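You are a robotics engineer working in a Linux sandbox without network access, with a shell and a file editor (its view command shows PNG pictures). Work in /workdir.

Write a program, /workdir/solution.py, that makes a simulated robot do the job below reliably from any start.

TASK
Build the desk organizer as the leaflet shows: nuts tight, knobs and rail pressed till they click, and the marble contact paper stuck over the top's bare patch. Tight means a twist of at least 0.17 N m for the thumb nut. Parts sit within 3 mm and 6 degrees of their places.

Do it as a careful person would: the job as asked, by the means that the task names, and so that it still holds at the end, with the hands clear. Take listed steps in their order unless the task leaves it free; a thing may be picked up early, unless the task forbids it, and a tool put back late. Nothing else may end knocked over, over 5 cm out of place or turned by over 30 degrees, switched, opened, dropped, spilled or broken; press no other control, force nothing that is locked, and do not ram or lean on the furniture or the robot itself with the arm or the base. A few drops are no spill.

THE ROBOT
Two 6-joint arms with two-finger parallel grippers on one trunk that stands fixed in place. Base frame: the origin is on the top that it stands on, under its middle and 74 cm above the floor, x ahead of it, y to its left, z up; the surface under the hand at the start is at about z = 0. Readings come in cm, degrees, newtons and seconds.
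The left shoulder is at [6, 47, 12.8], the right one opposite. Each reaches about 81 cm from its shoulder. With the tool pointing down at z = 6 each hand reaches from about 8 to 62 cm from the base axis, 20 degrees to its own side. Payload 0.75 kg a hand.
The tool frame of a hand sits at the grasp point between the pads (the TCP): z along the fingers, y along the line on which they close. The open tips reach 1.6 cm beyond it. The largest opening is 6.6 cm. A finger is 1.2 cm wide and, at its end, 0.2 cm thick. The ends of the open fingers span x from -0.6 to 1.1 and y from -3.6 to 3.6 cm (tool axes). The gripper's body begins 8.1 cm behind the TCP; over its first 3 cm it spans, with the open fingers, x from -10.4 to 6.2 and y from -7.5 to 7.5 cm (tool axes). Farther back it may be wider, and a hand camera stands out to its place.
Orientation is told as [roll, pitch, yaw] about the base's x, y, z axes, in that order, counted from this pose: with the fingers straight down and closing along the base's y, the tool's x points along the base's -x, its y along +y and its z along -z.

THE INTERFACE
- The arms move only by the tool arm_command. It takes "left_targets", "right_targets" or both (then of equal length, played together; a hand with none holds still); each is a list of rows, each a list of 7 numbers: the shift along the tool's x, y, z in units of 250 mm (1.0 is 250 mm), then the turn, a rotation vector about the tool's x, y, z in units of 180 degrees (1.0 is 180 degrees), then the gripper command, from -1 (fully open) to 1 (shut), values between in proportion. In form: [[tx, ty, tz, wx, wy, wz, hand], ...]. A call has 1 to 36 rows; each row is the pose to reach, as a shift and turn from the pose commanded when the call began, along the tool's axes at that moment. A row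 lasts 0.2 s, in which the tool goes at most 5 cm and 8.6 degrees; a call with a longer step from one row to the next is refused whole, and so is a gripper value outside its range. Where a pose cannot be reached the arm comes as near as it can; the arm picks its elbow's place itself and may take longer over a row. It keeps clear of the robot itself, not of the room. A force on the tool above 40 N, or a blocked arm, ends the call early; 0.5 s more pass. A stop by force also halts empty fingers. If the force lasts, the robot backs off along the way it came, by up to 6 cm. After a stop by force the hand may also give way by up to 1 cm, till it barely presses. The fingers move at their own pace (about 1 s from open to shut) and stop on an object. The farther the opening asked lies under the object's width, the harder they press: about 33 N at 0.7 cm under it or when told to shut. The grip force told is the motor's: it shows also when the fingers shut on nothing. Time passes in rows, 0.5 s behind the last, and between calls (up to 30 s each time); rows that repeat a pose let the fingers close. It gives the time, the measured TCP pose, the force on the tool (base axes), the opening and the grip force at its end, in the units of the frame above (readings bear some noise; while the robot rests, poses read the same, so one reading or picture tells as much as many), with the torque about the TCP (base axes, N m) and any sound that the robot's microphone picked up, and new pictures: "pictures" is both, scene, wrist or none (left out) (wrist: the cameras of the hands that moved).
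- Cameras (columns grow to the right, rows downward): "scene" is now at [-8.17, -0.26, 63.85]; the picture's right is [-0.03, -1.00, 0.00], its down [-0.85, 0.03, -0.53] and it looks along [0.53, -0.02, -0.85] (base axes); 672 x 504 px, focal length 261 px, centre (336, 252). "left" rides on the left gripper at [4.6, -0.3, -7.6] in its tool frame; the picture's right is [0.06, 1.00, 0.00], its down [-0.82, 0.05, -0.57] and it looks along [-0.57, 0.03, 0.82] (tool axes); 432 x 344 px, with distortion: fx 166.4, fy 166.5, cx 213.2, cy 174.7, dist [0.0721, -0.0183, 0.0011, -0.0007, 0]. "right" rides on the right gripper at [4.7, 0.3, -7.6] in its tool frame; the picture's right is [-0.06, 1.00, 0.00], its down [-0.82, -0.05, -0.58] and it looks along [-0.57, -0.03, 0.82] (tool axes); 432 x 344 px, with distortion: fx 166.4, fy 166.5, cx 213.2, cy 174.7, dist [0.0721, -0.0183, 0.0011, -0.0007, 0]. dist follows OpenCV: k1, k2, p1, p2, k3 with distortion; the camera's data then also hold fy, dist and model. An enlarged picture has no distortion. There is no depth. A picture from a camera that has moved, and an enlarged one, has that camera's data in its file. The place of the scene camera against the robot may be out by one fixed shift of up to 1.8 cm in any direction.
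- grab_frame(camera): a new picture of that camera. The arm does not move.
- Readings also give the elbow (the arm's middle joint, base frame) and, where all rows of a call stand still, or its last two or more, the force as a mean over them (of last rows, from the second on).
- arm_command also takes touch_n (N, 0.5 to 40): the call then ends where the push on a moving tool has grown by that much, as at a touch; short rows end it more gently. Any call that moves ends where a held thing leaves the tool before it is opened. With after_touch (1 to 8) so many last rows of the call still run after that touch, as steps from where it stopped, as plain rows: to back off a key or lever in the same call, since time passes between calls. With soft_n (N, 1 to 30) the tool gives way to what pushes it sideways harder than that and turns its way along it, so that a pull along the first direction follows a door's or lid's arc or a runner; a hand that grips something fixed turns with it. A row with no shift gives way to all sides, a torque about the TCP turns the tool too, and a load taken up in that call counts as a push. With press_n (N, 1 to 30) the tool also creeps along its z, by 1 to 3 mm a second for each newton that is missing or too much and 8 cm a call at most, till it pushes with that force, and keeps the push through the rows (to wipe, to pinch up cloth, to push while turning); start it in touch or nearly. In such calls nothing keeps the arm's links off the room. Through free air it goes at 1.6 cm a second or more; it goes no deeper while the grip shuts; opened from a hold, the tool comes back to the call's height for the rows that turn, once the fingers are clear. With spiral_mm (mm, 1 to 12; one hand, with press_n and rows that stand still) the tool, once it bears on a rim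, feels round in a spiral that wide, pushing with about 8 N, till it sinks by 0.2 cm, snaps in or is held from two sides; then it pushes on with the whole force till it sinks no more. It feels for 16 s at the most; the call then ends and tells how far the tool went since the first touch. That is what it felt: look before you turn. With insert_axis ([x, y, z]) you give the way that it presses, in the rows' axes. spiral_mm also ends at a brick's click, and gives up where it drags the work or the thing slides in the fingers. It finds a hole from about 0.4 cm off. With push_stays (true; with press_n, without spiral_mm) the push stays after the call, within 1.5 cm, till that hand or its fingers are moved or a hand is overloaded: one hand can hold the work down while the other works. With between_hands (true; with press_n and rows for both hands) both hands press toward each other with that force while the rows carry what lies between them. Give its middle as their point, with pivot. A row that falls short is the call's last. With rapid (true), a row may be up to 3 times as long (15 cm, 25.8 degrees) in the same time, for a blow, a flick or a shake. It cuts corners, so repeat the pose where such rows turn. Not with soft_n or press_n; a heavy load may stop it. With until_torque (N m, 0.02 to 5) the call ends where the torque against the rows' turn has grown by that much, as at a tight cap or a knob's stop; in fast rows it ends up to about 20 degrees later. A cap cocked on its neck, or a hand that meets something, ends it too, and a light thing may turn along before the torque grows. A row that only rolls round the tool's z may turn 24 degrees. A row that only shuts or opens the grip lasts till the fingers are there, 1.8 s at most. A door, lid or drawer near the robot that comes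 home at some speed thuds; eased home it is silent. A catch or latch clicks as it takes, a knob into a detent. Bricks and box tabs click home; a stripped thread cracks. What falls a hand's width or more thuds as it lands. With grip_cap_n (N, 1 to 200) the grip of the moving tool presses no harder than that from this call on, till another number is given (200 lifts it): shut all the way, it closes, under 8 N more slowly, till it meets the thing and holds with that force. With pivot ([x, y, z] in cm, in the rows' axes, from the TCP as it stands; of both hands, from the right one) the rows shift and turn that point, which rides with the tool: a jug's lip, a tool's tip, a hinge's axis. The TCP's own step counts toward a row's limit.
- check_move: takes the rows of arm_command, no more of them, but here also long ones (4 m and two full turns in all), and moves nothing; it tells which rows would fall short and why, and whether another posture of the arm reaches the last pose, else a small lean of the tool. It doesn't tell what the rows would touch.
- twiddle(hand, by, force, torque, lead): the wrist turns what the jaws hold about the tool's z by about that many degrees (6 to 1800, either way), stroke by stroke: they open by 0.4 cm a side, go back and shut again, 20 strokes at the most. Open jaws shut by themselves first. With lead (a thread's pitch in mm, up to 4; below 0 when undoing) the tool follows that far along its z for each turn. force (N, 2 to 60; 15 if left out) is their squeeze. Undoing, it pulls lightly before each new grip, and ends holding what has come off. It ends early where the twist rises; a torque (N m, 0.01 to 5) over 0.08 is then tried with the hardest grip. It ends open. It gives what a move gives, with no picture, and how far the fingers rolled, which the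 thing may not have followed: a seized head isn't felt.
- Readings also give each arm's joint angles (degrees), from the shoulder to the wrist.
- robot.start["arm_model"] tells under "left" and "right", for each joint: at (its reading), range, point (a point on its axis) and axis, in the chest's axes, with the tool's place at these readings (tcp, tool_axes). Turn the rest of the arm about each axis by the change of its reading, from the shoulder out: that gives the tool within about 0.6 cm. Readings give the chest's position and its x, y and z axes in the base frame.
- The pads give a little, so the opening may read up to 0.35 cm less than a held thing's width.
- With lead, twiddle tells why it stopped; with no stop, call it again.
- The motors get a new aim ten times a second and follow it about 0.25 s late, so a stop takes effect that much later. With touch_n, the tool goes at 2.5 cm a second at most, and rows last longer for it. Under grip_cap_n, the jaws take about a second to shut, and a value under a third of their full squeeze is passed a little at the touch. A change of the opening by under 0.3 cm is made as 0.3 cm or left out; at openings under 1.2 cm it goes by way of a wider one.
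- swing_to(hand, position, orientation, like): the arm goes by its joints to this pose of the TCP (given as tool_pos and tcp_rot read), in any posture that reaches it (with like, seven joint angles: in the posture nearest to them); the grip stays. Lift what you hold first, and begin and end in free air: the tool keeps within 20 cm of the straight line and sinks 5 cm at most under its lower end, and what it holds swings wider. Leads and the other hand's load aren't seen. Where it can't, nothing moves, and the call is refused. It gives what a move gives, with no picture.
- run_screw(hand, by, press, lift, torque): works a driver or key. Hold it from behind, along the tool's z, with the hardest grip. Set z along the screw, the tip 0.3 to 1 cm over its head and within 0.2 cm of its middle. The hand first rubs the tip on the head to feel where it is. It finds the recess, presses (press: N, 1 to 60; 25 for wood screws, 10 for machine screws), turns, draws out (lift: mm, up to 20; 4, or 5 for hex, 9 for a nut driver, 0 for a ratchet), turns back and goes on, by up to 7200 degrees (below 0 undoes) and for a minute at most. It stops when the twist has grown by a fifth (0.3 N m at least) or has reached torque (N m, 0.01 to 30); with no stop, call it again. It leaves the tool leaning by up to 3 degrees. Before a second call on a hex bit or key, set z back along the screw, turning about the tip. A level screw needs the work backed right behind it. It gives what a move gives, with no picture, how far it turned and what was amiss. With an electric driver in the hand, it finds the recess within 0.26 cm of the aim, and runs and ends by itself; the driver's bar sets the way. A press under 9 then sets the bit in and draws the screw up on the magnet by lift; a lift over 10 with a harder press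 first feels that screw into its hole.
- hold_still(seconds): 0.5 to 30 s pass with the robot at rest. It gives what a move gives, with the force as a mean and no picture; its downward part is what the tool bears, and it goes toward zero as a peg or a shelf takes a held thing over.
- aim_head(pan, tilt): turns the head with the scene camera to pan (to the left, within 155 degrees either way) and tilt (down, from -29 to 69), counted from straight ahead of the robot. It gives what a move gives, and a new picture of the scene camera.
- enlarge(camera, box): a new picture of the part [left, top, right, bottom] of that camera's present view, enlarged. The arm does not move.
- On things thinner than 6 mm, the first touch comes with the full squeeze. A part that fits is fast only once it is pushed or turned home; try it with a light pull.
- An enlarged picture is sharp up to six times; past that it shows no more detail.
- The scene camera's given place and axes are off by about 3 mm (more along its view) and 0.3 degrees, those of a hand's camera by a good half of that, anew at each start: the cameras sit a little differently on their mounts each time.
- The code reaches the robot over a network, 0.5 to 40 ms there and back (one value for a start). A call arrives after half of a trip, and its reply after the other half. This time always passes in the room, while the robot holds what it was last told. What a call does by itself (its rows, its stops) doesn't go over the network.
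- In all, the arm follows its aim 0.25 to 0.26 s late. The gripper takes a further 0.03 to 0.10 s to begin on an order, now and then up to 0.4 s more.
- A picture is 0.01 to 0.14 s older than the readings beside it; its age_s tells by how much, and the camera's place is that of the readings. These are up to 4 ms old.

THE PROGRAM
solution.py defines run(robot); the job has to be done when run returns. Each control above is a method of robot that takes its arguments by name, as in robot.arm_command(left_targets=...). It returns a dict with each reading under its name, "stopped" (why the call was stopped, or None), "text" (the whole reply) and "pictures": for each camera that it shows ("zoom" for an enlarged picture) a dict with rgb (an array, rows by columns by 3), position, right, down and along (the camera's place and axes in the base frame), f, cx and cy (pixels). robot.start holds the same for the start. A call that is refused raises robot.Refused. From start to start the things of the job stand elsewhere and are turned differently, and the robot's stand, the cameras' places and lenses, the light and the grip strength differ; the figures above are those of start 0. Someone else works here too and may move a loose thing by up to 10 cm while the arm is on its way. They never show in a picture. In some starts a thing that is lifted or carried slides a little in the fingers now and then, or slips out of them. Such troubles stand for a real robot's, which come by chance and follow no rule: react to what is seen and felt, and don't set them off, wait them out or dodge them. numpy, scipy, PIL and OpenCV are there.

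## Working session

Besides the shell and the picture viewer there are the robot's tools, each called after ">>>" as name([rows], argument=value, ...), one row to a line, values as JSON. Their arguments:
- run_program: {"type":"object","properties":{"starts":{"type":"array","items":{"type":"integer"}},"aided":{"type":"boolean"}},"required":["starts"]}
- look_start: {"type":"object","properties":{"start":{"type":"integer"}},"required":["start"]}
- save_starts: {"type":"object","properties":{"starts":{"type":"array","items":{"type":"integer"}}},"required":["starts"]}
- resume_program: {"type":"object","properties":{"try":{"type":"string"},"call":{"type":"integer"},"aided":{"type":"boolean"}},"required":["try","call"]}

Start 0 reads:
time_s: 0.0
left_tool_pos: [34.44, 7.6, 23.06]
left_tcp_rot: [1.0, 0.7, -0.4]
left_contact_force: [-0.6, 0.4, -0.5]
left_torque: [-0.05, 0.01, 0.02]
left_grip_width: 6.6
left_grasp_force: 0.1
left_joint angles: [54.2, 29.3, 0.0, 47.3, 0.1, 104.7, 53.7]
left_elbow: [17.6, 30.89, 36.11]
right_tool_pos: [35.89, -21.25, 23.18]
right_tcp_rot: [-0.7, 1.0, 0.3]
right_contact_force: [-0.2, 0.0, 0.3]
right_torque: [-0.03, 0.03, -0.02]
right_grip_width: 6.6
right_grasp_force: 0.1
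right_joint angles: [40.7, 7.6, 0.0, 79.7, 0.1, 93.9, 40.4]
right_elbow: [13.49, -40.61, 41.69]
chest position: [0.01, -0.01, 12.79]
chest axes: [[1.0, 0.0004, 0.0], [-0.0004, 1.0, 0.0], [0.0, 0.0, 1.0]]
head pan, tilt: [-1.9, 58.1]
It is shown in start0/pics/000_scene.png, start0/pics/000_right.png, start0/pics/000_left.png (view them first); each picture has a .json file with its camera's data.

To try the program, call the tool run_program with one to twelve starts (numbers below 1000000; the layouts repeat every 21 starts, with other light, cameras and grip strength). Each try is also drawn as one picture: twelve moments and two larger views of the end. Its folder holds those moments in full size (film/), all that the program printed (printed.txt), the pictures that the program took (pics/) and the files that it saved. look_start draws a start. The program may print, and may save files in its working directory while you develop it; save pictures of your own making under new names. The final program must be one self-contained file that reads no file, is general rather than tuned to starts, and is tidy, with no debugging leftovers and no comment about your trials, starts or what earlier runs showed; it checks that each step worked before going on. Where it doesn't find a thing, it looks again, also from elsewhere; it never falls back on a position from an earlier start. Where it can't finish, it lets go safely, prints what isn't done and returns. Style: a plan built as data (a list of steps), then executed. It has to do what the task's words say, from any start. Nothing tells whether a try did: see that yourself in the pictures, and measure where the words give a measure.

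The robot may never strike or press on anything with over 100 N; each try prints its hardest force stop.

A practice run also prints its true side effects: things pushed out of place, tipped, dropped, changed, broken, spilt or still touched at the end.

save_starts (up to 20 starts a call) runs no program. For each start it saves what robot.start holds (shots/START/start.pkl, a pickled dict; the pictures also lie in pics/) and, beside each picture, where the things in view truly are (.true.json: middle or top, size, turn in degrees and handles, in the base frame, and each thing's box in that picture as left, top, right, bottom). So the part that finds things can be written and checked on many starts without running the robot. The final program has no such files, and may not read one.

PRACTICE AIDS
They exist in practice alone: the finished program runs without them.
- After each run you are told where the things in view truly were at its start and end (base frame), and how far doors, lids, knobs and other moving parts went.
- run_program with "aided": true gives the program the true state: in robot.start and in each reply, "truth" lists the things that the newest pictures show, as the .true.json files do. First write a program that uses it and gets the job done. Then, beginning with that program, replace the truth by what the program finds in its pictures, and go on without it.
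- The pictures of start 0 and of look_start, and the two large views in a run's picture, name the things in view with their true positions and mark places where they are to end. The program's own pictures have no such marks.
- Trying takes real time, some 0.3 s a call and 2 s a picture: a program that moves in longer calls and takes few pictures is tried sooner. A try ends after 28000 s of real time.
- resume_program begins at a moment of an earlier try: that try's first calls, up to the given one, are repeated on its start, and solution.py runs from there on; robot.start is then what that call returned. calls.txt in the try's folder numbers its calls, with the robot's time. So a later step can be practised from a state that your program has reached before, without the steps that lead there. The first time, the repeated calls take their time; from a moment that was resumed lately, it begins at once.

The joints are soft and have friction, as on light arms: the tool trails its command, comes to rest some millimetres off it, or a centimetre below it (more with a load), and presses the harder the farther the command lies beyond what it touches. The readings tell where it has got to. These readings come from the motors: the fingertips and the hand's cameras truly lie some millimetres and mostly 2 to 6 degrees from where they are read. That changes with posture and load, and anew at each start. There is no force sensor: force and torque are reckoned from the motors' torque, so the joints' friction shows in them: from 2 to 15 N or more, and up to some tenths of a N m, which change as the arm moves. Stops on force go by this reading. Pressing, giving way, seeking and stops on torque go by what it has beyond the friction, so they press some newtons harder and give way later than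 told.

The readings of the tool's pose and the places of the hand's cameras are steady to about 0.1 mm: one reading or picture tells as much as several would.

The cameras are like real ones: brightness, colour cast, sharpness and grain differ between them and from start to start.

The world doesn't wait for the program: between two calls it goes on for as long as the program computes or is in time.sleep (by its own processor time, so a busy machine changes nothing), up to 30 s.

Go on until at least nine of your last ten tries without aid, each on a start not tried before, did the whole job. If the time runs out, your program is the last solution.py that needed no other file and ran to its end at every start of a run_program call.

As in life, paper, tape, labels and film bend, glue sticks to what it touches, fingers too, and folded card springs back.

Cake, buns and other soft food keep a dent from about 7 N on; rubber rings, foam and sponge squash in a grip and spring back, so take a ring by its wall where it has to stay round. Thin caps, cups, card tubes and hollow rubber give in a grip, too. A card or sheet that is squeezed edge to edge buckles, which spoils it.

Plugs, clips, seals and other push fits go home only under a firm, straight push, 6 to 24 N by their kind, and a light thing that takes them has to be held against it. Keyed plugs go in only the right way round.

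```bash
cd /workdir; ls -laR . | head -50; cat start0/pics/*.json; nproc; python3 -V
```

```text
.:
total 16
drwxr-xr-x  4 agent agent 4096 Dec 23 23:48 .
drwxr-xr-x 22 root  root  4096 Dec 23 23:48 ..
drwxr-xr-x  2 agent agent 4096 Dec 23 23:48 pics
drwxr-xr-x  3 agent agent 4096 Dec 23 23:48 start0

./pics:
total 8
drwxr-xr-x 2 agent agent 4096 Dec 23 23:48 .
drwxr-xr-x 4 agent agent 4096 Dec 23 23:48 ..

./start0:
total 12
drwxr-xr-x 3 agent agent 4096 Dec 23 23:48 .
drwxr-xr-x 4 agent agent 4096 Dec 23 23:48 ..
drwxr-xr-x 2 agent agent 4096 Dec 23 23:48 pics

./start0/pics:
total 932
drwxr-xr-x 2 agent agent   4096 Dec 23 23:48 .
drwxr-xr-x 3 agent agent   4096 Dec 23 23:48 ..
-rw-r--r-- 1 agent agent    272 Jan  1  1970 000_left.json
-rw-r--r-- 1 agent agent 236695 Jan  1  1970 000_left.png
-rw-r--r-- 1 agent agent    276 Jan  1  1970 000_right.json
-rw-r--r-- 1 agent agent 189824 Jan  1  1970 000_right.png
-rw-r--r-- 1 agent agent    195 Jan  1  1970 000_scene.json
-rw-r--r-- 1 agent agent 500314 Jan  1  1970 000_scene.png
{"position": [29.8, 7.11, 30.71], "right": [-0.0512, 0.9985, 0.0183], "down": [0.8251, 0.0319, 0.5642], "along": [0.5627, 0.0439, -0.8255], "f": 166.4, "cx": 213.2, "cy": 174.7, "fy": 166.5, "dist": [0.0721, -0.0183, 0.0011, -0.0007, 0], "model": "radial", "age_s": 0.045}{"position": [31.27, -20.82, 30.82], "right": [0.0569, 0.9983, -0.0133], "down": [0.827, -0.0397, 0.5607], "along": [0.5592, -0.0429, -0.8279], "f": 166.4, "cx": 213.2, "cy": 174.7, "fy": 166.5, "dist": [0.0721, -0.0183, 0.0011, -0.0007, 0], "model": "radial", "age_s": 0.026}{"position": [-8.17, -0.26, 63.85], "right": [-0.032, -0.9995, 0.0], "down": [-0.8484, 0.0272, -0.5287], "along": [0.5284, -0.0169, -0.8488], "f": 261.1, "cx": 336.0, "cy": 252.0, "age_s": 0.022}2
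Python 3.13.15
```

View /workdir/start0/pics/000_scene.png

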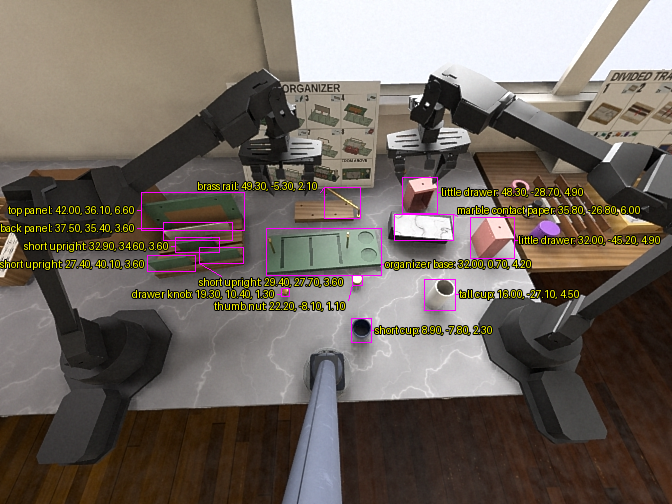

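View /workdir/start0/pics/000_right.png

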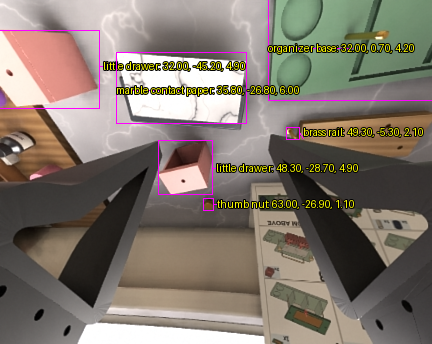

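View /workdir/start0/pics/000_left.png

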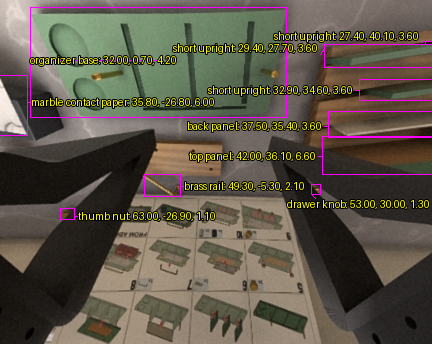

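>>> save_starts(starts=[0,1,2,3,4,5,6,7,8,9,10,11,12,13,14,15,16,17,18,19])

```text
shots/0: start.pkl, pics/000_scene.true.json, pics/000_right.true.json, pics/000_left.true.json
shots/1: start.pkl, pics/000_scene.true.json, pics/000_right.true.json, pics/000_left.true.json
shots/2: start.pkl, pics/000_scene.true.json, pics/000_right.true.json, pics/000_left.true.json
shots/3: start.pkl, pics/000_scene.true.json, pics/000_right.true.json, pics/000_left.true.json
shots/4: start.pkl, pics/000_scene.true.json, pics/000_right.true.json, pics/000_left.true.json
shots/5: start.pkl, pics/000_scene.true.json, pics/000_right.true.json, pics/000_left.true.json
shots/6: start.pkl, pics/000_scene.true.json, pics/000_right.true.json, pics/000_left.true.json
shots/7: start.pkl, pics/000_scene.true.json, pics/000_right.true.json, pics/000_left.true.json
shots/8: start.pkl, pics/000_scene.true.json, pics/000_right.true.json, pics/000_left.true.json
shots/9: start.pkl, pics/000_scene.true.json, pics/000_right.true.json, pics/000_left.true.json
shots/10: start.pkl, pics/000_scene.true.json, pics/000_right.true.json, pics/000_left.true.json
shots/11: start.pkl, pics/000_scene.true.json, pics/000_right.true.json, pics/000_left.true.json
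shots/12: start.pkl, pics/000_scene.true.json, pics/000_right.true.json, pics/000_left.true.json
shots/13: start.pkl, pics/000_scene.true.json, pics/000_right.true.json, pics/000_left.true.json
shots/14: start.pkl, pics/000_scene.true.json, pics/000_right.true.json, pics/000_left.true.json
shots/15: start.pkl, pics/000_scene.true.json, pics/000_right.true.json, pics/000_left.true.json
shots/16: start.pkl, pics/000_scene.true.json, pics/000_right.true.json, pics/000_left.true.json
shots/17: start.pkl, pics/000_scene.true.json, pics/000_right.true.json, pics/000_left.true.json
shots/18: start.pkl, pics/000_scene.true.json, pics/000_right.true.json, pics/000_left.true.json
shots/19: start.pkl, pics/000_scene.true.json, pics/000_right.true.json, pics/000_left.true.json
```

>>> look_start(start=1)

```text
time_s: 0.0
left_tool_pos: [28.71, 2.75, 23.12]
left_tcp_rot: [1.2, 0.6, -0.4]
left_contact_force: [-0.1, 0.8, -1.0]
left_torque: [-0.03, 0.0, -0.05]
left_grip_width: 6.6
left_grasp_force: 0.0
left_joint angles: [62.8, 33.3, 0.0, 40.4, 0.0, 107.7, 62.4]
left_elbow: [15.81, 27.9, 34.61]
right_tool_pos: [33.61, -24.9, 27.43]
right_tcp_rot: [-0.7, 0.8, 0.3]
right_contact_force: [0.7, 0.9, 0.5]
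right_torque: [-0.04, 0.02, -0.02]
right_grip_width: 6.6
right_grasp_force: 0.1
right_joint angles: [38.7, 0.3, 0.0, 80.8, 0.0, 100.0, 38.4]
right_elbow: [10.8, -43.18, 42.8]
chest position: [-0.01, 0.0, 12.8]
chest axes: [[1.0, 0.0, 0.0], [0.0, 1.0, 0.0], [0.0, 0.0, 1.0]]
head pan, tilt: [0.8, 58.5]
pictures: runs/002_start1/pics/000_scene.png, runs/002_start1/pics/000_right.png, runs/002_start1/pics/000_left.png
```

```bash
cd /workdir; ls -R runs | head; ls shots/0 shots/0/pics; cat shots/0/pics/000_scene.true.json; echo; python3 -c "
import pickle
d=pickle.load(open('shots/0/start.pkl','rb'))
for k,v in d.items():
    if k=='pictures':
        for c,p in v.items(): print(c,{a:(b if a!='rgb' else b.shape) for a,b in p.items()})
    else: print(k,':',v)
"; pip list 2>/dev/null; free -g
```

```text
runs:
002_start1

runs/002_start1:
pics

runs/002_start1/pics:
000_left.json
000_left.png
000_right.json
shots/0:
pics
start.pkl

shots/0/pics:
000_left.json
000_left.png
000_left.true.json
000_right.json
000_right.png
000_right.true.json
000_scene.json
000_scene.png
000_scene.true.json
{"time_s": 0.0, "things": [{"name": "organizer base", "centre": [32.0, 0.7, 4.2], "size": [31.0, 12.0, 8.4], "yaw": -87.0, "tilt": 0, "foot_top_z": [0.0, 8.4], "box": [266, 228, 381, 275]}, {"name": "short upright", "centre": [27.4, 40.1, 3.6], "size": [9.4, 0.8, 5.6], "yaw": -81.0, "tilt": 0, "foot_top_z": [0.8, 6.4], "box": [147, 255, 195, 271]}, {"name": "short upright", "centre": [29.4, 27.7, 3.6], "size": [9.4, 0.8, 5.6], "yaw": -81.0, "tilt": 0, "foot_top_z": [0.8, 6.4], "box": [199, 247, 243, 263]}, {"name": "short upright", "centre": [32.9, 34.6, 3.6], "size": [9.4, 0.8, 5.6], "yaw": -81.0, "tilt": 0, "foot_top_z": [0.8, 6.4], "box": [175, 237, 219, 252]}, {"name": "back panel", "centre":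 [37.5, 35.4, 3.6], "size": [16.8, 0.4, 5.6], "yaw": -81.0, "tilt": 0, "foot_top_z": [0.8, 6.4], "box": [163, 222, 232, 240]}, {"name": "top panel", "centre": [42.0, 36.1, 6.6], "size": [22.8, 11.6, 0.8], "yaw": -81.0, "tilt": 90, "foot_top_z": [0.8, 12.4], "box": [141, 192, 244, 230]}, {"name": "little drawer", "centre": [48.3, -28.7, 4.9], "size": [7.0, 4.7, 9.7], "yaw": 103.0, "tilt": 0, "foot_top_z": [0.0, 9.7], "box": [402, 177, 437, 213]}, {"name": "little drawer", "centre": [32.0, -45.2, 4.9], "size": [7.0, 4.7, 9.7], "yaw": -179.0, "tilt": 0, "foot_top_z": [0.0, 9.7], "box": [470, 217, 514, 258]}, {"name": "tall cup", "centre": [16.0, -27.1, 4.5], "size": [4.4, 4.4, 9.0], "yaw": -104.0, "tilt": 0, "foot_top_z": [0.0, 9.0], "box": [424, 279, 455, 310]}, {"name": "short cup", "centre": [8.9, -7.8, 2.3], "size": [4.4, 4.4, 4.5], "yaw": -84.0, "tilt": 0, "foot_top_z": [0.0, 4.5], "box": [351, 318, 371, 342]}, {"name": "marble contact paper", "centre": [35.8, -26.8, 6.0], "size": [15.6, 7.4, 0.0], "yaw": -98.0, "tilt": 0, "foot_top_z": [6.0, 6.1], "box": [394, 214, 453, 240]}, {"name": "thumb nut", "centre": [22.2, -8.1, 1.1], "size": [2.5, 2.5, 2.1], "yaw": 173.0, "tilt": 0, "foot_top_z": [0.0, 2.1], "box": [352, 275, 362, 285]}, {"name": "thumb nut", "centre": [63.0, -26.9, 1.1], "size": [2.5, 2.5, 2.1], "yaw": 103.0, "tilt": 0, "foot_top_z": [0.0, 2.1]}, {"name": "drawer knob", "centre": [53.0, 30.0, 1.3], "size": [1.8, 1.8, 2.6], "yaw": 25.0, "tilt": 0, "foot_top_z": [0.0, 2.6]}, {"name": "drawer knob", "centre": [19.3, 10.4, 1.3], "size": [1.8, 1.8, 2.6], "yaw": 72.0, "tilt": 0, "foot_top_z": [0.0, 2.6], "box": [281, 288, 289, 296]}, {"name": "brass rail", "centre": [49.3, -5.3, 2.1], "size": [15.1, 1.1, 4.1], "yaw": 46.0, "tilt": 0, "foot_top_z": [0.0, 4.1], "box":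 [324, 187, 360, 218]}]}
stopped : None
text : time_s: 0.0
left_tool_pos: [34.44, 7.6, 23.06]
left_tcp_rot: [1.0, 0.7, -0.4]
left_contact_force: [-0.6, 0.4, -0.5]
left_torque: [-0.05, 0.01, 0.02]
left_grip_width: 6.6
left_grasp_force: 0.1
left_joint angles: [54.2, 29.3, 0.0, 47.3, 0.1, 104.7, 53.7]
left_elbow: [17.6, 30.89, 36.11]
right_tool_pos: [35.89, -21.25, 23.18]
right_tcp_rot: [-0.7, 1.0, 0.3]
right_contact_force: [-0.2, 0.0, 0.3]
right_torque: [-0.03, 0.03, -0.02]
right_grip_width: 6.6
right_grasp_force: 0.1
right_joint angles: [40.7, 7.6, 0.0, 79.7, 0.1, 93.9, 40.4]
right_elbow: [13.49, -40.61, 41.69]
chest position: [0.01, -0.01, 12.79]
chest axes: [[1.0, 0.0004, 0.0], [-0.0004, 1.0, 0.0], [0.0, 0.0, 1.0]]
head pan, tilt: [-1.9, 58.1]
time_s : 0.0
left_tool_pos : [34.44, 7.6, 23.06]
left_tcp_rot : [1.0, 0.7, -0.4]
left_contact_force : [-0.6, 0.4, -0.5]
left_torque : [-0.05, 0.01, 0.02]
left_grip_width : 6.6
left_grasp_force : 0.1
left_joint angles : [54.2, 29.3, 0.0, 47.3, 0.1, 104.7, 53.7]
left_elbow : [17.6, 30.89, 36.11]
right_tool_pos : [35.89, -21.25, 23.18]
right_tcp_rot : [-0.7, 1.0, 0.3]
right_contact_force : [-0.2, 0.0, 0.3]
right_torque : [-0.03, 0.03, -0.02]
right_grip_width : 6.6
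right_grasp_force : 0.1
right_joint angles : [40.7, 7.6, 0.0, 79.7, 0.1, 93.9, 40.4]
right_elbow : [13.49, -40.61, 41.69]
chest position : [0.01, -0.01, 12.79]
chest axes : [[1.0, 0.0004, 0.0], [-0.0004, 1.0, 0.0], [0.0, 0.0, 1.0]]
head pan, tilt : [-1.9, 58.1]
scene {'position': array([-8.17, -0.26, 63.85]), 'right': array([-0.032 , -0.9995,  0.    ]), 'down': array([-0.8484,  0.0272, -0.5287]), 'along': array([ 0.5284, -0.0169, -0.8488]), 'f': 261.1, 'cx': 336.0, 'cy': 252.0, 'age_s': 0.022, 'rgb': (504, 672, 3)}
right {'position': array([ 31.27, -20.82,  30.82]), 'right': array([ 0.0569,  0.9983, -0.0133]), 'down': array([ 0.827 , -0.0397,  0.5607]), 'along': array([ 0.5592, -0.0429, -0.8279]), 'f': 166.4, 'cx': 213.2, 'cy': 174.7, 'fy': 166.5, 'dist': array([ 0.0721, -0.0183,  0.0011, -0.0007,  0.    ]), 'model': 'radial', 'age_s': 0.026, 'rgb': (344, 432, 3)}
left {'position': array([29.8 ,  7.11, 30.71]), 'right': array([-0.0512,  0.9985,  0.0183]), 'down': array([0.8251, 0.0319, 0.5642]), 'along': array([ 0.5627,  0.0439, -0.8255]), 'f': 166.4, 'cx': 213.2, 'cy': 174.7, 'fy': 166.5, 'dist': array([ 0.0721, -0.0183,  0.0011, -0.0007,  0.    ]), 'model': 'radial', 'age_s': 0.045, 'rgb': (344, 432, 3)}
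arm_model : {'left': {'at': [54.18, 29.3, 0.0, 47.25, 0.06, 104.71, 53.75], 'range': [[-175.0, 175.0], [-104.0, 70.0], [0.0, 0.0], [2.0, 178.0], [-175.0, 175.0], [-105.0, 126.0], [-175.0, 175.0]], 'point': [[6.0, 47.0, -4.8], [6.0, 47.0, 0.0], [6.0, 47.0, 0.0], [17.63, 30.88, 23.25], [29.02, 15.11, 27.9], [34.71, 7.22, 30.23], [34.56, 7.4, 19.75]], 'axis': [[0.0, 0.0, -1.0], [0.8109, 0.5852, 0.0], [0.0, 0.0, 0.0], [0.8109, 0.5852, 0.0], [-0.5692, 0.7886, -0.2325], [0.811, 0.585, -0.0011], [0.0137, -0.0172, 0.9998]], 'slides': [False, False, False, False, False, False, False], 'tcp': [34.44, 7.57, 10.26], 'tool_axes': [[-0.9999, 0.0069, 0.0131], [0.0071, 0.9998, 0.0171], [-0.0129, 0.0172, -0.9998]]}, 'right': {'at': [40.71, 7.62, 0.0, 79.68, 0.11, 93.92, 40.4], 'range': [[-175.0, 175.0], [-104.0, 70.0], [0.0, 0.0], [2.0, 178.0], [-175.0, 175.0], [-105.0, 126.0], [-175.0, 175.0]], 'point': [[6.0, -47.0, -4.8], [6.0, -47.0, 0.0], [6.0, -47.0, 0.0], [13.49, -40.56, 28.95], [28.63, -27.53, 29.89], [36.21, -21.01, 30.37], [36.02, -21.14, 19.9]], 'axis': [[0.0, 0.0, 1.0], [-0.6522, 0.7581, 0.0], [0.0, 0.0, 0.0], [-0.6522, 0.7581, 0.0], [0.7572, 0.6514, 0.0472], [-0.6522, 0.758, 0.002], [-0.0173, -0.0123, -0.9998]], 'slides': [False, False, False, False, False, False, False], 'tcp': [35.87, -21.26, 10.4], 'tool_axes': [[-0.9999, -0.0046, 0.0166], [-0.0048, 0.9999, -0.0122], [-0.0165, -0.0123, -0.9998]]}}
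               total        used        free      shared  buff/cache   available
Mem:               3           0           3           0           0           3
Swap:              0           0           0
```

View /workdir/runs/002_start1/pics/000_scene.png

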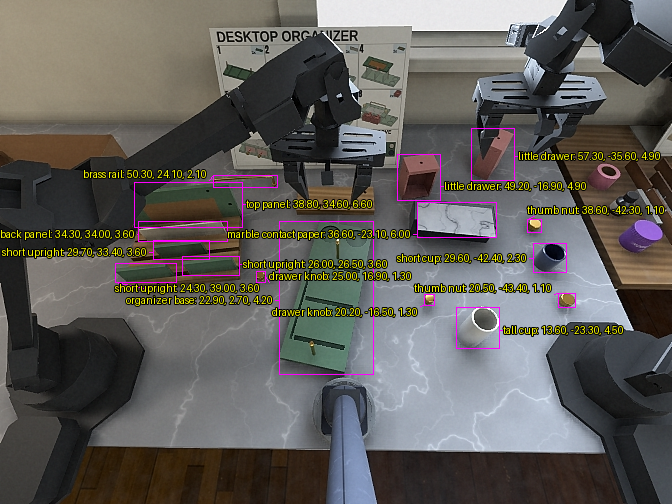

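```bash
cd /workdir; cat > survey.py <<'E'
import json,glob
for s in range(20):
    T={}
    for c in ['scene','left','right']:
        for t in json.load(open(f'shots/{s}/pics/000_{c}.true.json'))['things']:
            T[(t['name'],tuple(t['centre']))]=t
    print('--',s)
    out=[]
    for k,t in T.items():
        out.append(f"{t['name'].split()[-1] if 'panel' not in t['name'] and 'cup' not in t['name'] else t['name'].split()[0]} {t['centre'][0]:.0f},{t['centre'][1]:.0f} y{t['yaw']:.0f}"+(f" t{t['tilt']}" if t['tilt'] and 'top' not in t['name'] else ''))
    print('; '.join(out))
    print(set((t['name'],tuple(t['size'])) for t in T.values()) if s<3 else '')
E
python3 survey.py
python3 -c "
import cv2,numpy as np,scipy
print(cv2.__version__,np.__version__,scipy.__version__)
ims=[cv2.imread(f'shots/{s}/pics/000_scene.png')[20:420] for s in range(2,8)]
cv2.imwrite('m.png',np.vstack([np.hstack(ims[i:i+2]) for i in (0,2,4)]))
"
cat > solution.py <<'E'
import numpy as np
def run(robot):
    print([m for m in dir(robot) if not m.startswith('_')])
    r=robot.swing_to(hand='left',position=[25,50,35],orientation=[0,0,0]); print(r['text'])
    r=robot.swing_to(hand='right',position=[25,-50,35],orientation=[0,0,0]); print(r['text'])
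    r=robot.aim_head(pan=0,tilt=35); print(r['text'])
    p=r['pictures']['scene']
    print({k:v for k,v in p.items() if k!='rgb'})
    for box in ([256,180,416,300],[270,190,350,250],[330,190,410,250],[270,235,350,295],[330,235,410,295]):
        r=robot.enlarge(camera='scene',box=box); print(r['text']); p=r['pictures']['zoom'];print({k:(v if k!='rgb' else v.shape) for k,v in p.items()})
E
```

```text
-- 0
base 32,1 y-87; upright 27,40 y-81; upright 29,28 y-81; upright 33,35 y-81; back 38,35 y-81; top 42,36 y-81; drawer 48,-29 y103; drawer 32,-45 y-179; tall 16,-27 y-104; short 9,-8 y-84; paper 36,-27 y-98; nut 22,-8 y173; nut 63,-27 y103; knob 53,30 y25; knob 19,10 y72; rail 49,-5 y46
{('top panel', (22.8, 11.6, 0.8)), ('tall cup', (4.4, 4.4, 9.0)), ('short cup', (4.4, 4.4, 4.5)), ('brass rail', (15.1, 1.1, 4.1)), ('organizer base', (31.0, 12.0, 8.4)), ('short upright', (9.4, 0.8, 5.6)), ('thumb nut', (2.5, 2.5, 2.1)), ('drawer knob', (1.8, 1.8, 2.6)), ('little drawer', (7.0, 4.7, 9.7)), ('marble contact paper', (15.6, 7.4, 0.0)), ('back panel', (16.8, 0.4, 5.6))}
-- 1
base 23,3 y-12; upright 24,39 y-82; upright 26,26 y-82; upright 30,33 y-82; back 34,34 y-82; top 39,35 y-82; drawer 57,-36 y-36; drawer 49,-17 y100; tall 14,-23 y164; short 30,-42 y-7; paper 37,-23 y-96; nut 20,-43 y21; nut 39,-42 y145; knob 20,-16 y-84; knob 25,17 y-5; rail 50,24 y96
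{('top panel', (22.8, 11.6, 0.8)), ('tall cup', (4.4, 4.4, 9.0)), ('short cup', (4.4, 4.4, 4.5)), ('brass rail', (15.1, 1.1, 4.1)), ('organizer base', (31.0, 12.0, 8.4)), ('short upright', (9.4, 0.8, 5.6)), ('thumb nut', (2.5, 2.5, 2.1)), ('drawer knob', (1.8, 1.8, 2.6)), ('little drawer', (7.0, 4.7, 9.7)), ('marble contact paper', (15.6, 7.4, 0.0)), ('back panel', (16.8, 0.4, 5.6))}
-- 2
base 27,2 y-90; upright 18,37 y-83; upright 20,25 y-83; upright 23,32 y-83; back 28,32 y-83; top 32,33 y-83; drawer 46,-18 y-75; drawer 20,-21 y-77; tall 32,-50 y-60; short 10,-0 y20; paper 34,-26 y-89; nut 16,1 y-42; nut 21,-31 y140; knob 48,10 y-152; knob 49,-29 y-32; rail 42,12 y131 t95
{('top panel', (22.8, 11.6, 0.8)), ('tall cup', (4.4, 4.4, 9.0)), ('short cup', (4.4, 4.4, 4.5)), ('brass rail', (15.1, 1.1, 4.1)), ('organizer base', (31.0, 12.0, 8.4)), ('short upright', (9.4, 0.8, 5.6)), ('thumb nut', (2.5, 2.5, 2.1)), ('drawer knob', (1.8, 1.8, 2.6)), ('little drawer', (7.0, 4.7, 9.7)), ('marble contact paper', (15.6, 7.4, 0.0)), ('back panel', (16.8, 0.4, 5.6))}
-- 3
base 32,-2 y-88; upright 19,37 y-106; upright 16,25 y-106; upright 22,30 y-106; back 27,29 y-106; top 31,27 y-106; drawer 55,-22 y141; drawer 20,-41 y102; tall 35,-53 y68; short 19,-14 y-174; paper 27,-34 y-93; nut 48,-18 y-2; nut 43,-16 y-92; knob 47,33 y178; knob 48,26 y138; rail 45,-2 y-91

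-- 4
base 32,-11 y-90; upright 15,26 y-66; upright 20,15 y-66; upright 21,22 y-66; back 26,24 y-66; top 30,26 y-66; drawer 48,-34 y77; drawer 49,-47 y-143; tall 36,-54 y13; short 20,0 y36; paper 36,-37 y-92; nut 26,-42 y-57; nut 18,-11 y89; knob 51,10 y-81; rail 54,-5 y-84; block 37,-37 y-92

-- 5
base 32,-10 y-95; upright 22,32 y-95; upright 21,20 y-95; upright 26,26 y-95; back 31,25 y-95; top 35,25 y-95; drawer 57,-35 y53; drawer 17,-33 y-77; tall 30,-37 y86; short 23,-46 y-174; paper 41,-38 y-88; nut 25,-31 y119; nut 7,-16 y-3; knob 18,-17 y42; knob 22,-10 y-17; rail 52,-14 y79 t95

-- 6
base 32,-6 y94; upright 25,32 y-85; upright 26,19 y-85; upright 30,26 y-85; back 34,26 y-85; top 39,27 y-85; drawer 48,-29 y-50; drawer 60,-40 y-4; tall 23,-47 y-151; short 48,-49 y6; paper 37,-33 y-95; nut 38,-46 y144; nut 26,-32 y9; knob 44,14 y-84; knob 53,-4 y74; rail 19,-4 y69

-- 7
4.12.0 2.3.5 1.16.1Traceback (most recent call last):
  File "/workdir/survey.py", line 10, in <module>
    out.append(f"{t['name'].split()[-1] if 'panel' not in t['name'] and 'cup' not in t['name'] else t['name'].split()[0]} {t['centre'][0]:.0f},{t['centre'][1]:.0f} y{t['yaw']:.0f}"+(f" t{t['tilt']}" if t['tilt'] and 'top' not in t['name'] else ''))
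                                                                                                                                                                      ~^^^^^^^
KeyError: 'yaw'
```

View /workdir/m.png

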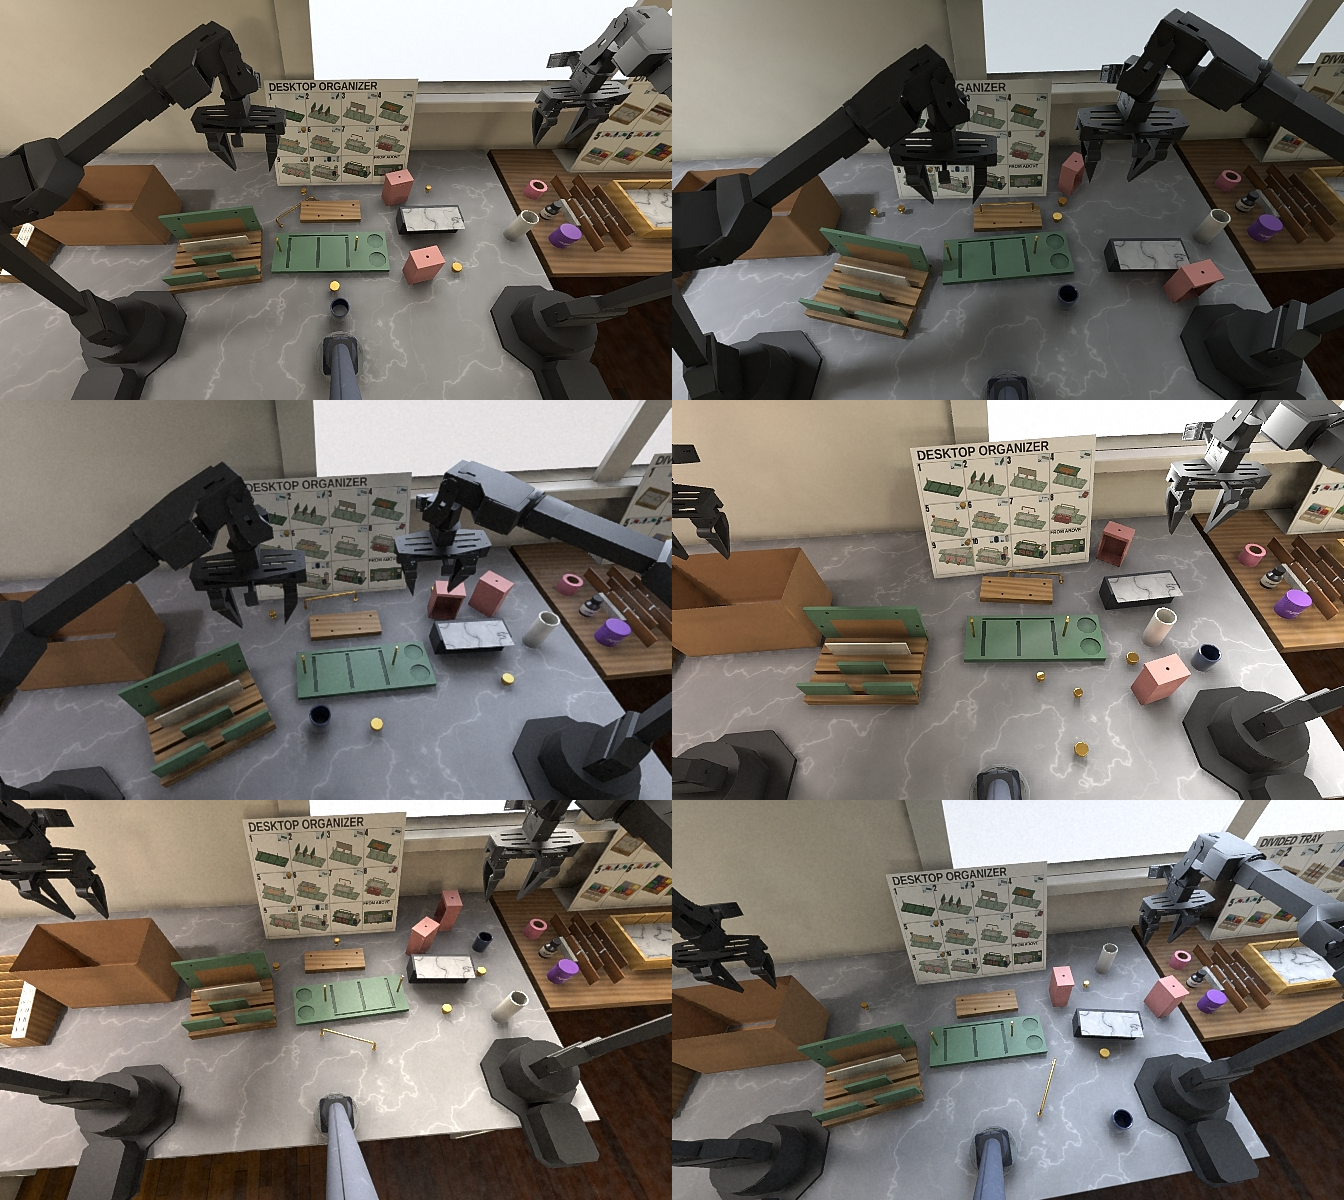

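>>> run_program(starts=[0], aided=true)

```text
start 0: the program ran to its end; ended at 5 s after 8 calls; force stops 0; side effects: none; picture: runs/003_start0/film.png
truly, at the start (base frame, cm): organizer base middle [32.0, 0.7, 4.2], turned -87.0 degrees; short upright middle [27.4, 40.1, 3.6], turned -81.0 degrees; short upright middle [29.4, 27.7, 3.6], turned -81.0 degrees; short upright middle [32.9, 34.6, 3.6], turned -81.0 degrees; back panel middle [37.5, 35.4, 3.6], turned -81.0 degrees; top panel middle [42.0, 36.1, 6.6], turned -81.0 degrees; little drawer middle [48.3, -28.7, 4.9], turned 103.0 degrees; little drawer middle [32.0, -45.2, 4.9], turned -179.0 degrees; tall cup middle [16.0, -27.1, 4.5], turned -104.0 degrees; short cup middle [8.9, -7.8, 2.3], turned -84.0 degrees; marble contact paper middle [35.8, -26.8, 6.0], turned -98.0 degrees; thumb nut middle [22.2, -8.1, 1.1], turned 173.0 degrees; thumb nut middle [63.0, -26.9, 1.1], turned 103.0 degrees; drawer knob middle [53.0, 30.0, 1.3], turned 25.0 degrees; drawer knob middle [19.3, 10.4, 1.3], turned 72.0 degrees; brass rail middle [49.3, -5.3, 2.1], turned 46.0 degrees
truly, at the end (base frame, cm): organizer base middle [32.0, 0.7, 4.2], turned -87.0 degrees; short upright middle [27.4, 40.1, 3.6], turned -81.0 degrees; short upright middle [29.4, 27.7, 3.6], turned -81.0 degrees; short upright middle [32.9, 34.6, 3.6], turned -81.0 degrees; back panel middle [37.5, 35.4, 3.6], turned -81.0 degrees; top panel middle [42.0, 36.1, 6.6], turned -81.0 degrees; little drawer middle [48.3, -28.7, 4.9], turned 103.0 degrees; little drawer middle [32.0, -45.2, 4.9], turned -179.0 degrees; tall cup middle [16.0, -27.1, 4.5], turned -104.0 degrees; short cup middle [8.9,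 -7.8, 2.3], turned -84.0 degrees; marble contact paper middle [35.8, -26.8, 6.0], turned -98.0 degrees; thumb nut middle [22.2, -8.1, 1.1], turned 173.0 degrees; thumb nut middle [63.0, -26.9, 1.1], turned 103.0 degrees; drawer knob middle [53.0, 30.0, 1.3], turned 25.0 degrees; drawer knob middle [19.3, 10.4, 1.3], turned 72.0 degrees; brass rail middle [49.3, -5.3, 2.1], turned 46.0 degrees
9.93, 34.72]
left_tcp_rot: [0.0, 0.6, -0.1]
left_contact_force: [3.5, -0.5, 4.5]
left_torque: [0.03, -0.11, 0.09]
left_grip_width: 6.6
left_grasp_force: 0.1
left_joint angles: [-8.5, -25.7, 0.0, 91.6, -0.2, 114.8, -8.7]
left_elbow: [-1.6, 45.91, 42.4]
right_tool_pos: [25.26, -49.9, 34.68]
right_tcp_rot: [-0.1, 0.6, 0.3]
right_contact_force: [4.9, 0.9, 5.6]
right_torque: [0.0, -0.08, -0.1]
right_grip_width: 6.6
right_grasp_force: 0.0
right_joint angles: [-8.4, -25.8, 0.0, 91.7, -0.2, 114.8, -8.8]
right_elbow: [-1.6, -45.9, 42.4]
chest position: [0.01, -0.01, 12.79]
chest axes: [[1.0, 0.0, 0.0], [0.0, 1.0, 0.0], [0.0, 0.0, 1.0]]
head pan, tilt: [0.0, 35.0]
{'position': array([-5.72, -0.  , 67.55]), 'right': array([-2.e-04, -1.e+00,  0.e+00]), 'down': array([-5.738e-01,  1.000e-04, -8.190e-01]), 'along': array([ 8.190e-01, -1.000e-04, -5.738e-01]), 'f': 261.1, 'cx': 336.0, 'cy': 252.0, 'age_s': 0.029}
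4.20 times; it has an f, cx and cy of its own
{'position': array([-5.72, -0.  , 67.55]), 'right': array([-2.e-04, -1.e+00,  0.e+00]), 'down': array([-5.738e-01,  1.000e-04, -8.190e-01]), 'along': array([ 8.190e-01, -1.000e-04, -5.738e-01]), 'f': 1096.6, 'cx': 336.0, 'cy': 302.4, 'age_s': 0.026, 'rgb': (504, 672, 3)}
8.40 times; it has an f, cx and cy of its own
{'position': array([-5.72, -0.  , 67.55]), 'right': array([-2.e-04, -1.e+00,  0.e+00]), 'down': array([-5.737e-01,  1.000e-04, -8.190e-01]), 'along': array([ 8.190e-01, -1.000e-04, -5.737e-01]), 'f': 2193.3, 'cx': 554.4, 'cy': 520.8, 'age_s': 0.042, 'rgb': (504, 672, 3)}
8.40 times; it has an f, cx and cy of its own
{'position': array([-5.72, -0.  , 67.55]), 'right': array([-2.e-04, -1.e+00,  0.e+00]), 'down': array([-5.737e-01,  1.000e-04, -8.191e-01]), 'along': array([ 8.191e-01, -1.000e-04, -5.737e-01]), 'f': 2193.3, 'cx': 50.4, 'cy': 520.8, 'age_s': 0.049, 'rgb': (504, 672, 3)}
8.40 times; it has an f, cx and cy of its own
{'position': array([-5.72, -0.  , 67.55]), 'right': array([-2.e-04, -1.e+00,  0.e+00]), 'down': array([-5.737e-01,  1.000e-04, -8.191e-01]), 'along': array([ 8.191e-01, -1.000e-04, -5.737e-01]), 'f': 2193.3, 'cx': 554.4, 'cy': 142.8, 'age_s': 0.022, 'rgb': (504, 672, 3)}
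8.40 times; it has an f, cx and cy of its own
{'position': array([-5.72, -0.  , 67.55]), 'right': array([-2.e-04, -1.e+00,  0.e+00]), 'down': array([-5.737e-01,  1.000e-04, -8.191e-01]), 'along': array([ 8.191e-01, -1.000e-04, -5.737e-01]), 'f': 2193.3, 'cx': 50.4, 'cy': 142.8, 'age_s': 0.028, 'rgb': (504, 672, 3)}
```

```bash
cd /workdir; ls runs/003_start0 runs/003_start0/*/; cat runs/003_start0/calls.txt; head -30 runs/003_start0/printed.txt; sed -i "s/t\['yaw'\]:.0f/t.get('yaw',999):.0f/; s/if t\['tilt'\]/if t.get('tilt')/" survey.py; python3 survey.py | tail -39 | grep -v '^$'
```

```text
runs/003_start0:
calls.txt
film
film.png
pics
printed.txt
solution.py

runs/003_start0/film/:
00_0s.png
01_0s.png
02_0s.png
03_5s.png
04_5s.png
05_5s.png
06_5s.png
07_5s.png
08_5s.png
09_5s.png
10_5s.png
11_5s.png

runs/003_start0/pics/:
000_left.json
000_left.png
000_right.json
000_right.png
000_scene.json
000_scene.png
003_scene.json
003_scene.png
004_zoom.json
004_zoom.png
005_zoom.json
005_zoom.png
006_zoom.json
006_zoom.png
007_zoom.json
007_zoom.png
008_zoom.json
008_zoom.png
1 2.0 s swing_to
2 3.7 s swing_to
3 5.0 s aim_head
4 5.0 s enlarge
5 5.0 s enlarge
6 5.1 s enlarge
7 5.1 s enlarge
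8 5.2 s enlarge
['Refused', 'start']
time_s: 2.0
left_tool_pos: [25.31, 49.93, 34.77]
left_tcp_rot: [0.1, 0.5, -0.1]
left_contact_force: [4.7, -1.0, 5.0]
left_torque: [0.0, -0.1, 0.07]
left_grip_width: 6.6
left_grasp_force: 0.1
left_joint angles: [-8.5, -25.7, 0.0, 91.4, -0.2, 114.8, -8.7]
left_elbow: [-1.6, 45.91, 42.4]
right_tool_pos: [35.89, -21.23, 23.17]
right_tcp_rot: [-0.6, 0.9, 0.3]
right_contact_force: [1.4, 1.5, 1.9]
right_torque: [-0.07, 0.07, -0.02]
right_grip_width: 6.6
right_grasp_force: 0.0
right_joint angles: [40.7, 7.6, 0.0, 79.7, 0.1, 93.8, 40.4]
right_elbow: [13.47, -40.61, 41.8]
chest position: [0.01, -0.01, 12.79]
chest axes: [[1.0, 0.0001, 0.0], [-0.0001, 1.0, 0.0], [0.0, 0.0, 1.0]]
head pan, tilt: [-1.9, 58.1]
time_s: 3.7
left_tool_pos: [25.28, 49.92, 34.73]
left_tcp_rot: [0.1, 0.6, -0.1]
left_contact_force: [4.6, -0.8, 4.3]
left_torque: [0.04, -0.08, 0.1]
left_grip_width: 6.6
left_grasp_force: 0.1
left_joint angles: [-8.5, -25.7, 0.0, 91.5, -0.2, 114.8, -8.7]
left_elbow: [-1.6, 45.91, 42.4]
-- 7
base 28,-2 y-91; upright 13,33 y-82; upright 15,20 y-82; upright 19,27 y-82; back 23,28 y-82; top 28,29 y-82; drawer 40,-25 y176; drawer 32,-53 y-168; tall 50,-42 y133; short 2,-29 y-15; paper 25,-34 y-102; nut 19,-32 y152; knob 45,32 y-103; knob 43,-34 y-152; rail 13,-15 y152; bag 38,58 y999
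-- 8
base 33,0 y-94; upright 36,42 y-114; upright 30,31 y-114; upright 37,35 y-114; back 41,33 y-114; top 46,31 y-114; drawer 45,-15 y96; drawer 59,-38 y-40; tall 61,-24 y-94; short 28,-42 y-17; paper 31,-28 y-62; nut 17,1 y66; nut 39,-42 y127; knob 22,22 y115; knob 22,-3 y79; rail 51,-2 y-115
-- 9
base 25,4 y-106; upright 34,42 y-91; upright 34,30 y-91; upright 39,36 y-91; back 43,36 y-91; top 48,36 y-91; drawer 59,-30 y-61; drawer 40,-44 y-179; tall 32,-45 y-122; short 32,-26 y83; paper 44,-26 y-87; nut 22,-23 y73; nut 16,-25 y141; knob 52,-3 y137; knob 54,24 y43; rail 46,17 y176
-- 10
base 30,1 y-89; upright 27,43 y-110; upright 23,31 y-110; upright 29,35 y-110; back 33,34 y-110; top 38,32 y-110; drawer 52,-19 y-82; drawer 63,-34 y-1; tall 20,-24 y-145; short 14,4 y60; paper 38,-26 y-86; nut 32,-29 y39; nut 51,-48 y111; knob 41,-7 y60; knob 45,-9 y-16; rail 43,13 y64 t95
-- 11
base 17,11 y-90; upright 33,36 y-76; upright 36,24 y-76; upright 39,31 y-76; back 44,32 y-76; top 48,33 y-76; drawer 50,-32 y-9; drawer 49,-11 y1; tall 58,-20 y-169; short 40,-14 y83; paper 38,-29 y-90; nut 32,-23 y165; nut 38,-41 y159; knob 50,-16 y-141; knob 40,-7 y155; rail 38,11 y144 t95
-- 12
base 34,4 y-90; upright 20,42 y-88; upright 20,30 y-88; upright 25,36 y-88; back 30,36 y-88; top 34,37 y-88; drawer 50,-17 y-56; drawer 46,-40 y-178; tall 17,-27 y28; short 15,5 y104; paper 38,-28 y-87; nut 26,-28 y119; nut 22,-16 y145; knob 53,-1 y-83; knob 52,16 y4; rail 50,2 y-100
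-- 13
base 28,2 y-90; upright 32,40 y-98; upright 30,27 y-98; upright 36,33 y-98; back 40,32 y-98; top 45,32 y-98; drawer 38,-43 y107; drawer 58,-22 y-156; tall 19,-28 y-131; short 23,-45 y3; paper 39,-29 y-81; nut 27,-18 y-162; nut 21,-36 y21; knob 45,-9 y-157; knob 43,-14 y177; rail 47,1 y-115
-- 14
base 31,-4 y-90; upright 16,35 y-88; upright 17,23 y-88; upright 21,29 y-88; back 26,29 y-88; top 30,30 y-88; drawer 58,-34 y-129; drawer 32,-53 y53; tall 19,-47 y14; short 18,-9 y51; paper 40,-32 y-74; nut 28,-38 y-134; nut 25,-31 y79; knob 50,-29 y179; knob 19,8 y-71; rail 46,11 y-35
-- 15
base 26,-4 y-90; upright 21,32 y-81; upright 23,19 y-81; upright 26,26 y-81; back 31,27 y-81; top 35,28 y-81; drawer 10,-23 y-147; drawer 36,-50 y-129; tall 20,-32 y-31; short 26,-24 y-174; paper 38,-29 y-98; nut 25,-51 y3; nut 11,-1 y-110; knob 49,-10 y103; knob 36,1 y-132; rail 42,10 y164
-- 16
base 23,1 y86; upright 26,41 y-85; upright 28,28 y-85; upright 32,35 y-85; back 36,35 y-85; top 41,36 y-85; drawer 38,-15 y-38; drawer 44,-41 y155; tall 1,-13 y65; short 11,-8 y89; paper 26,-31 y-75; nut 19,-46 y-43; nut 44,-31 y135; knob 36,-27 y156; knob 19,-21 y-148; rail 40,12 y-90
-- 17
base 21,0 y102; upright 23,40 y-90; upright 23,27 y-90; upright 28,34 y-90; back 32,34 y-90; top 37,34 y-90; drawer 53,-32 y-79; drawer 21,-43 y-60; tall 6,-23 y43; short 27,-30 y-140; paper 40,-28 y-108; nut 35,-49 y-122; nut 46,-14 y52; knob 41,-14 y90; knob 47,15 y41; rail 40,0 y92
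-- 18
base 23,6 y-129; upright 26,42 y-92; upright 26,30 y-92; upright 30,36 y-92; back 35,36 y-92; top 40,36 y-92; drawer 25,-31 y100; drawer 54,-37 y-28; tall 60,-27 y-174; short 32,-42 y102; paper 35,-28 y-103; nut 16,-16 y-44; nut 17,-31 y-158; knob 49,28 y-61; knob 17,-22 y133; rail 49,-20 y131
-- 19
base 32,1 y-91; upright 30,37 y-91; upright 30,24 y-91; upright 34,31 y-91; back 39,30 y-91; top 44,30 y-91; drawer 16,-30 y-153; drawer 65,-37 y-175; tall 54,-33 y-44; short 48,-12 y-142; paper 39,-27 y-75; nut 29,-23 y-126; nut 25,-32 y-1; knob 25,30 y-50; knob 54,12 y-175; rail 16,3 y-105
```

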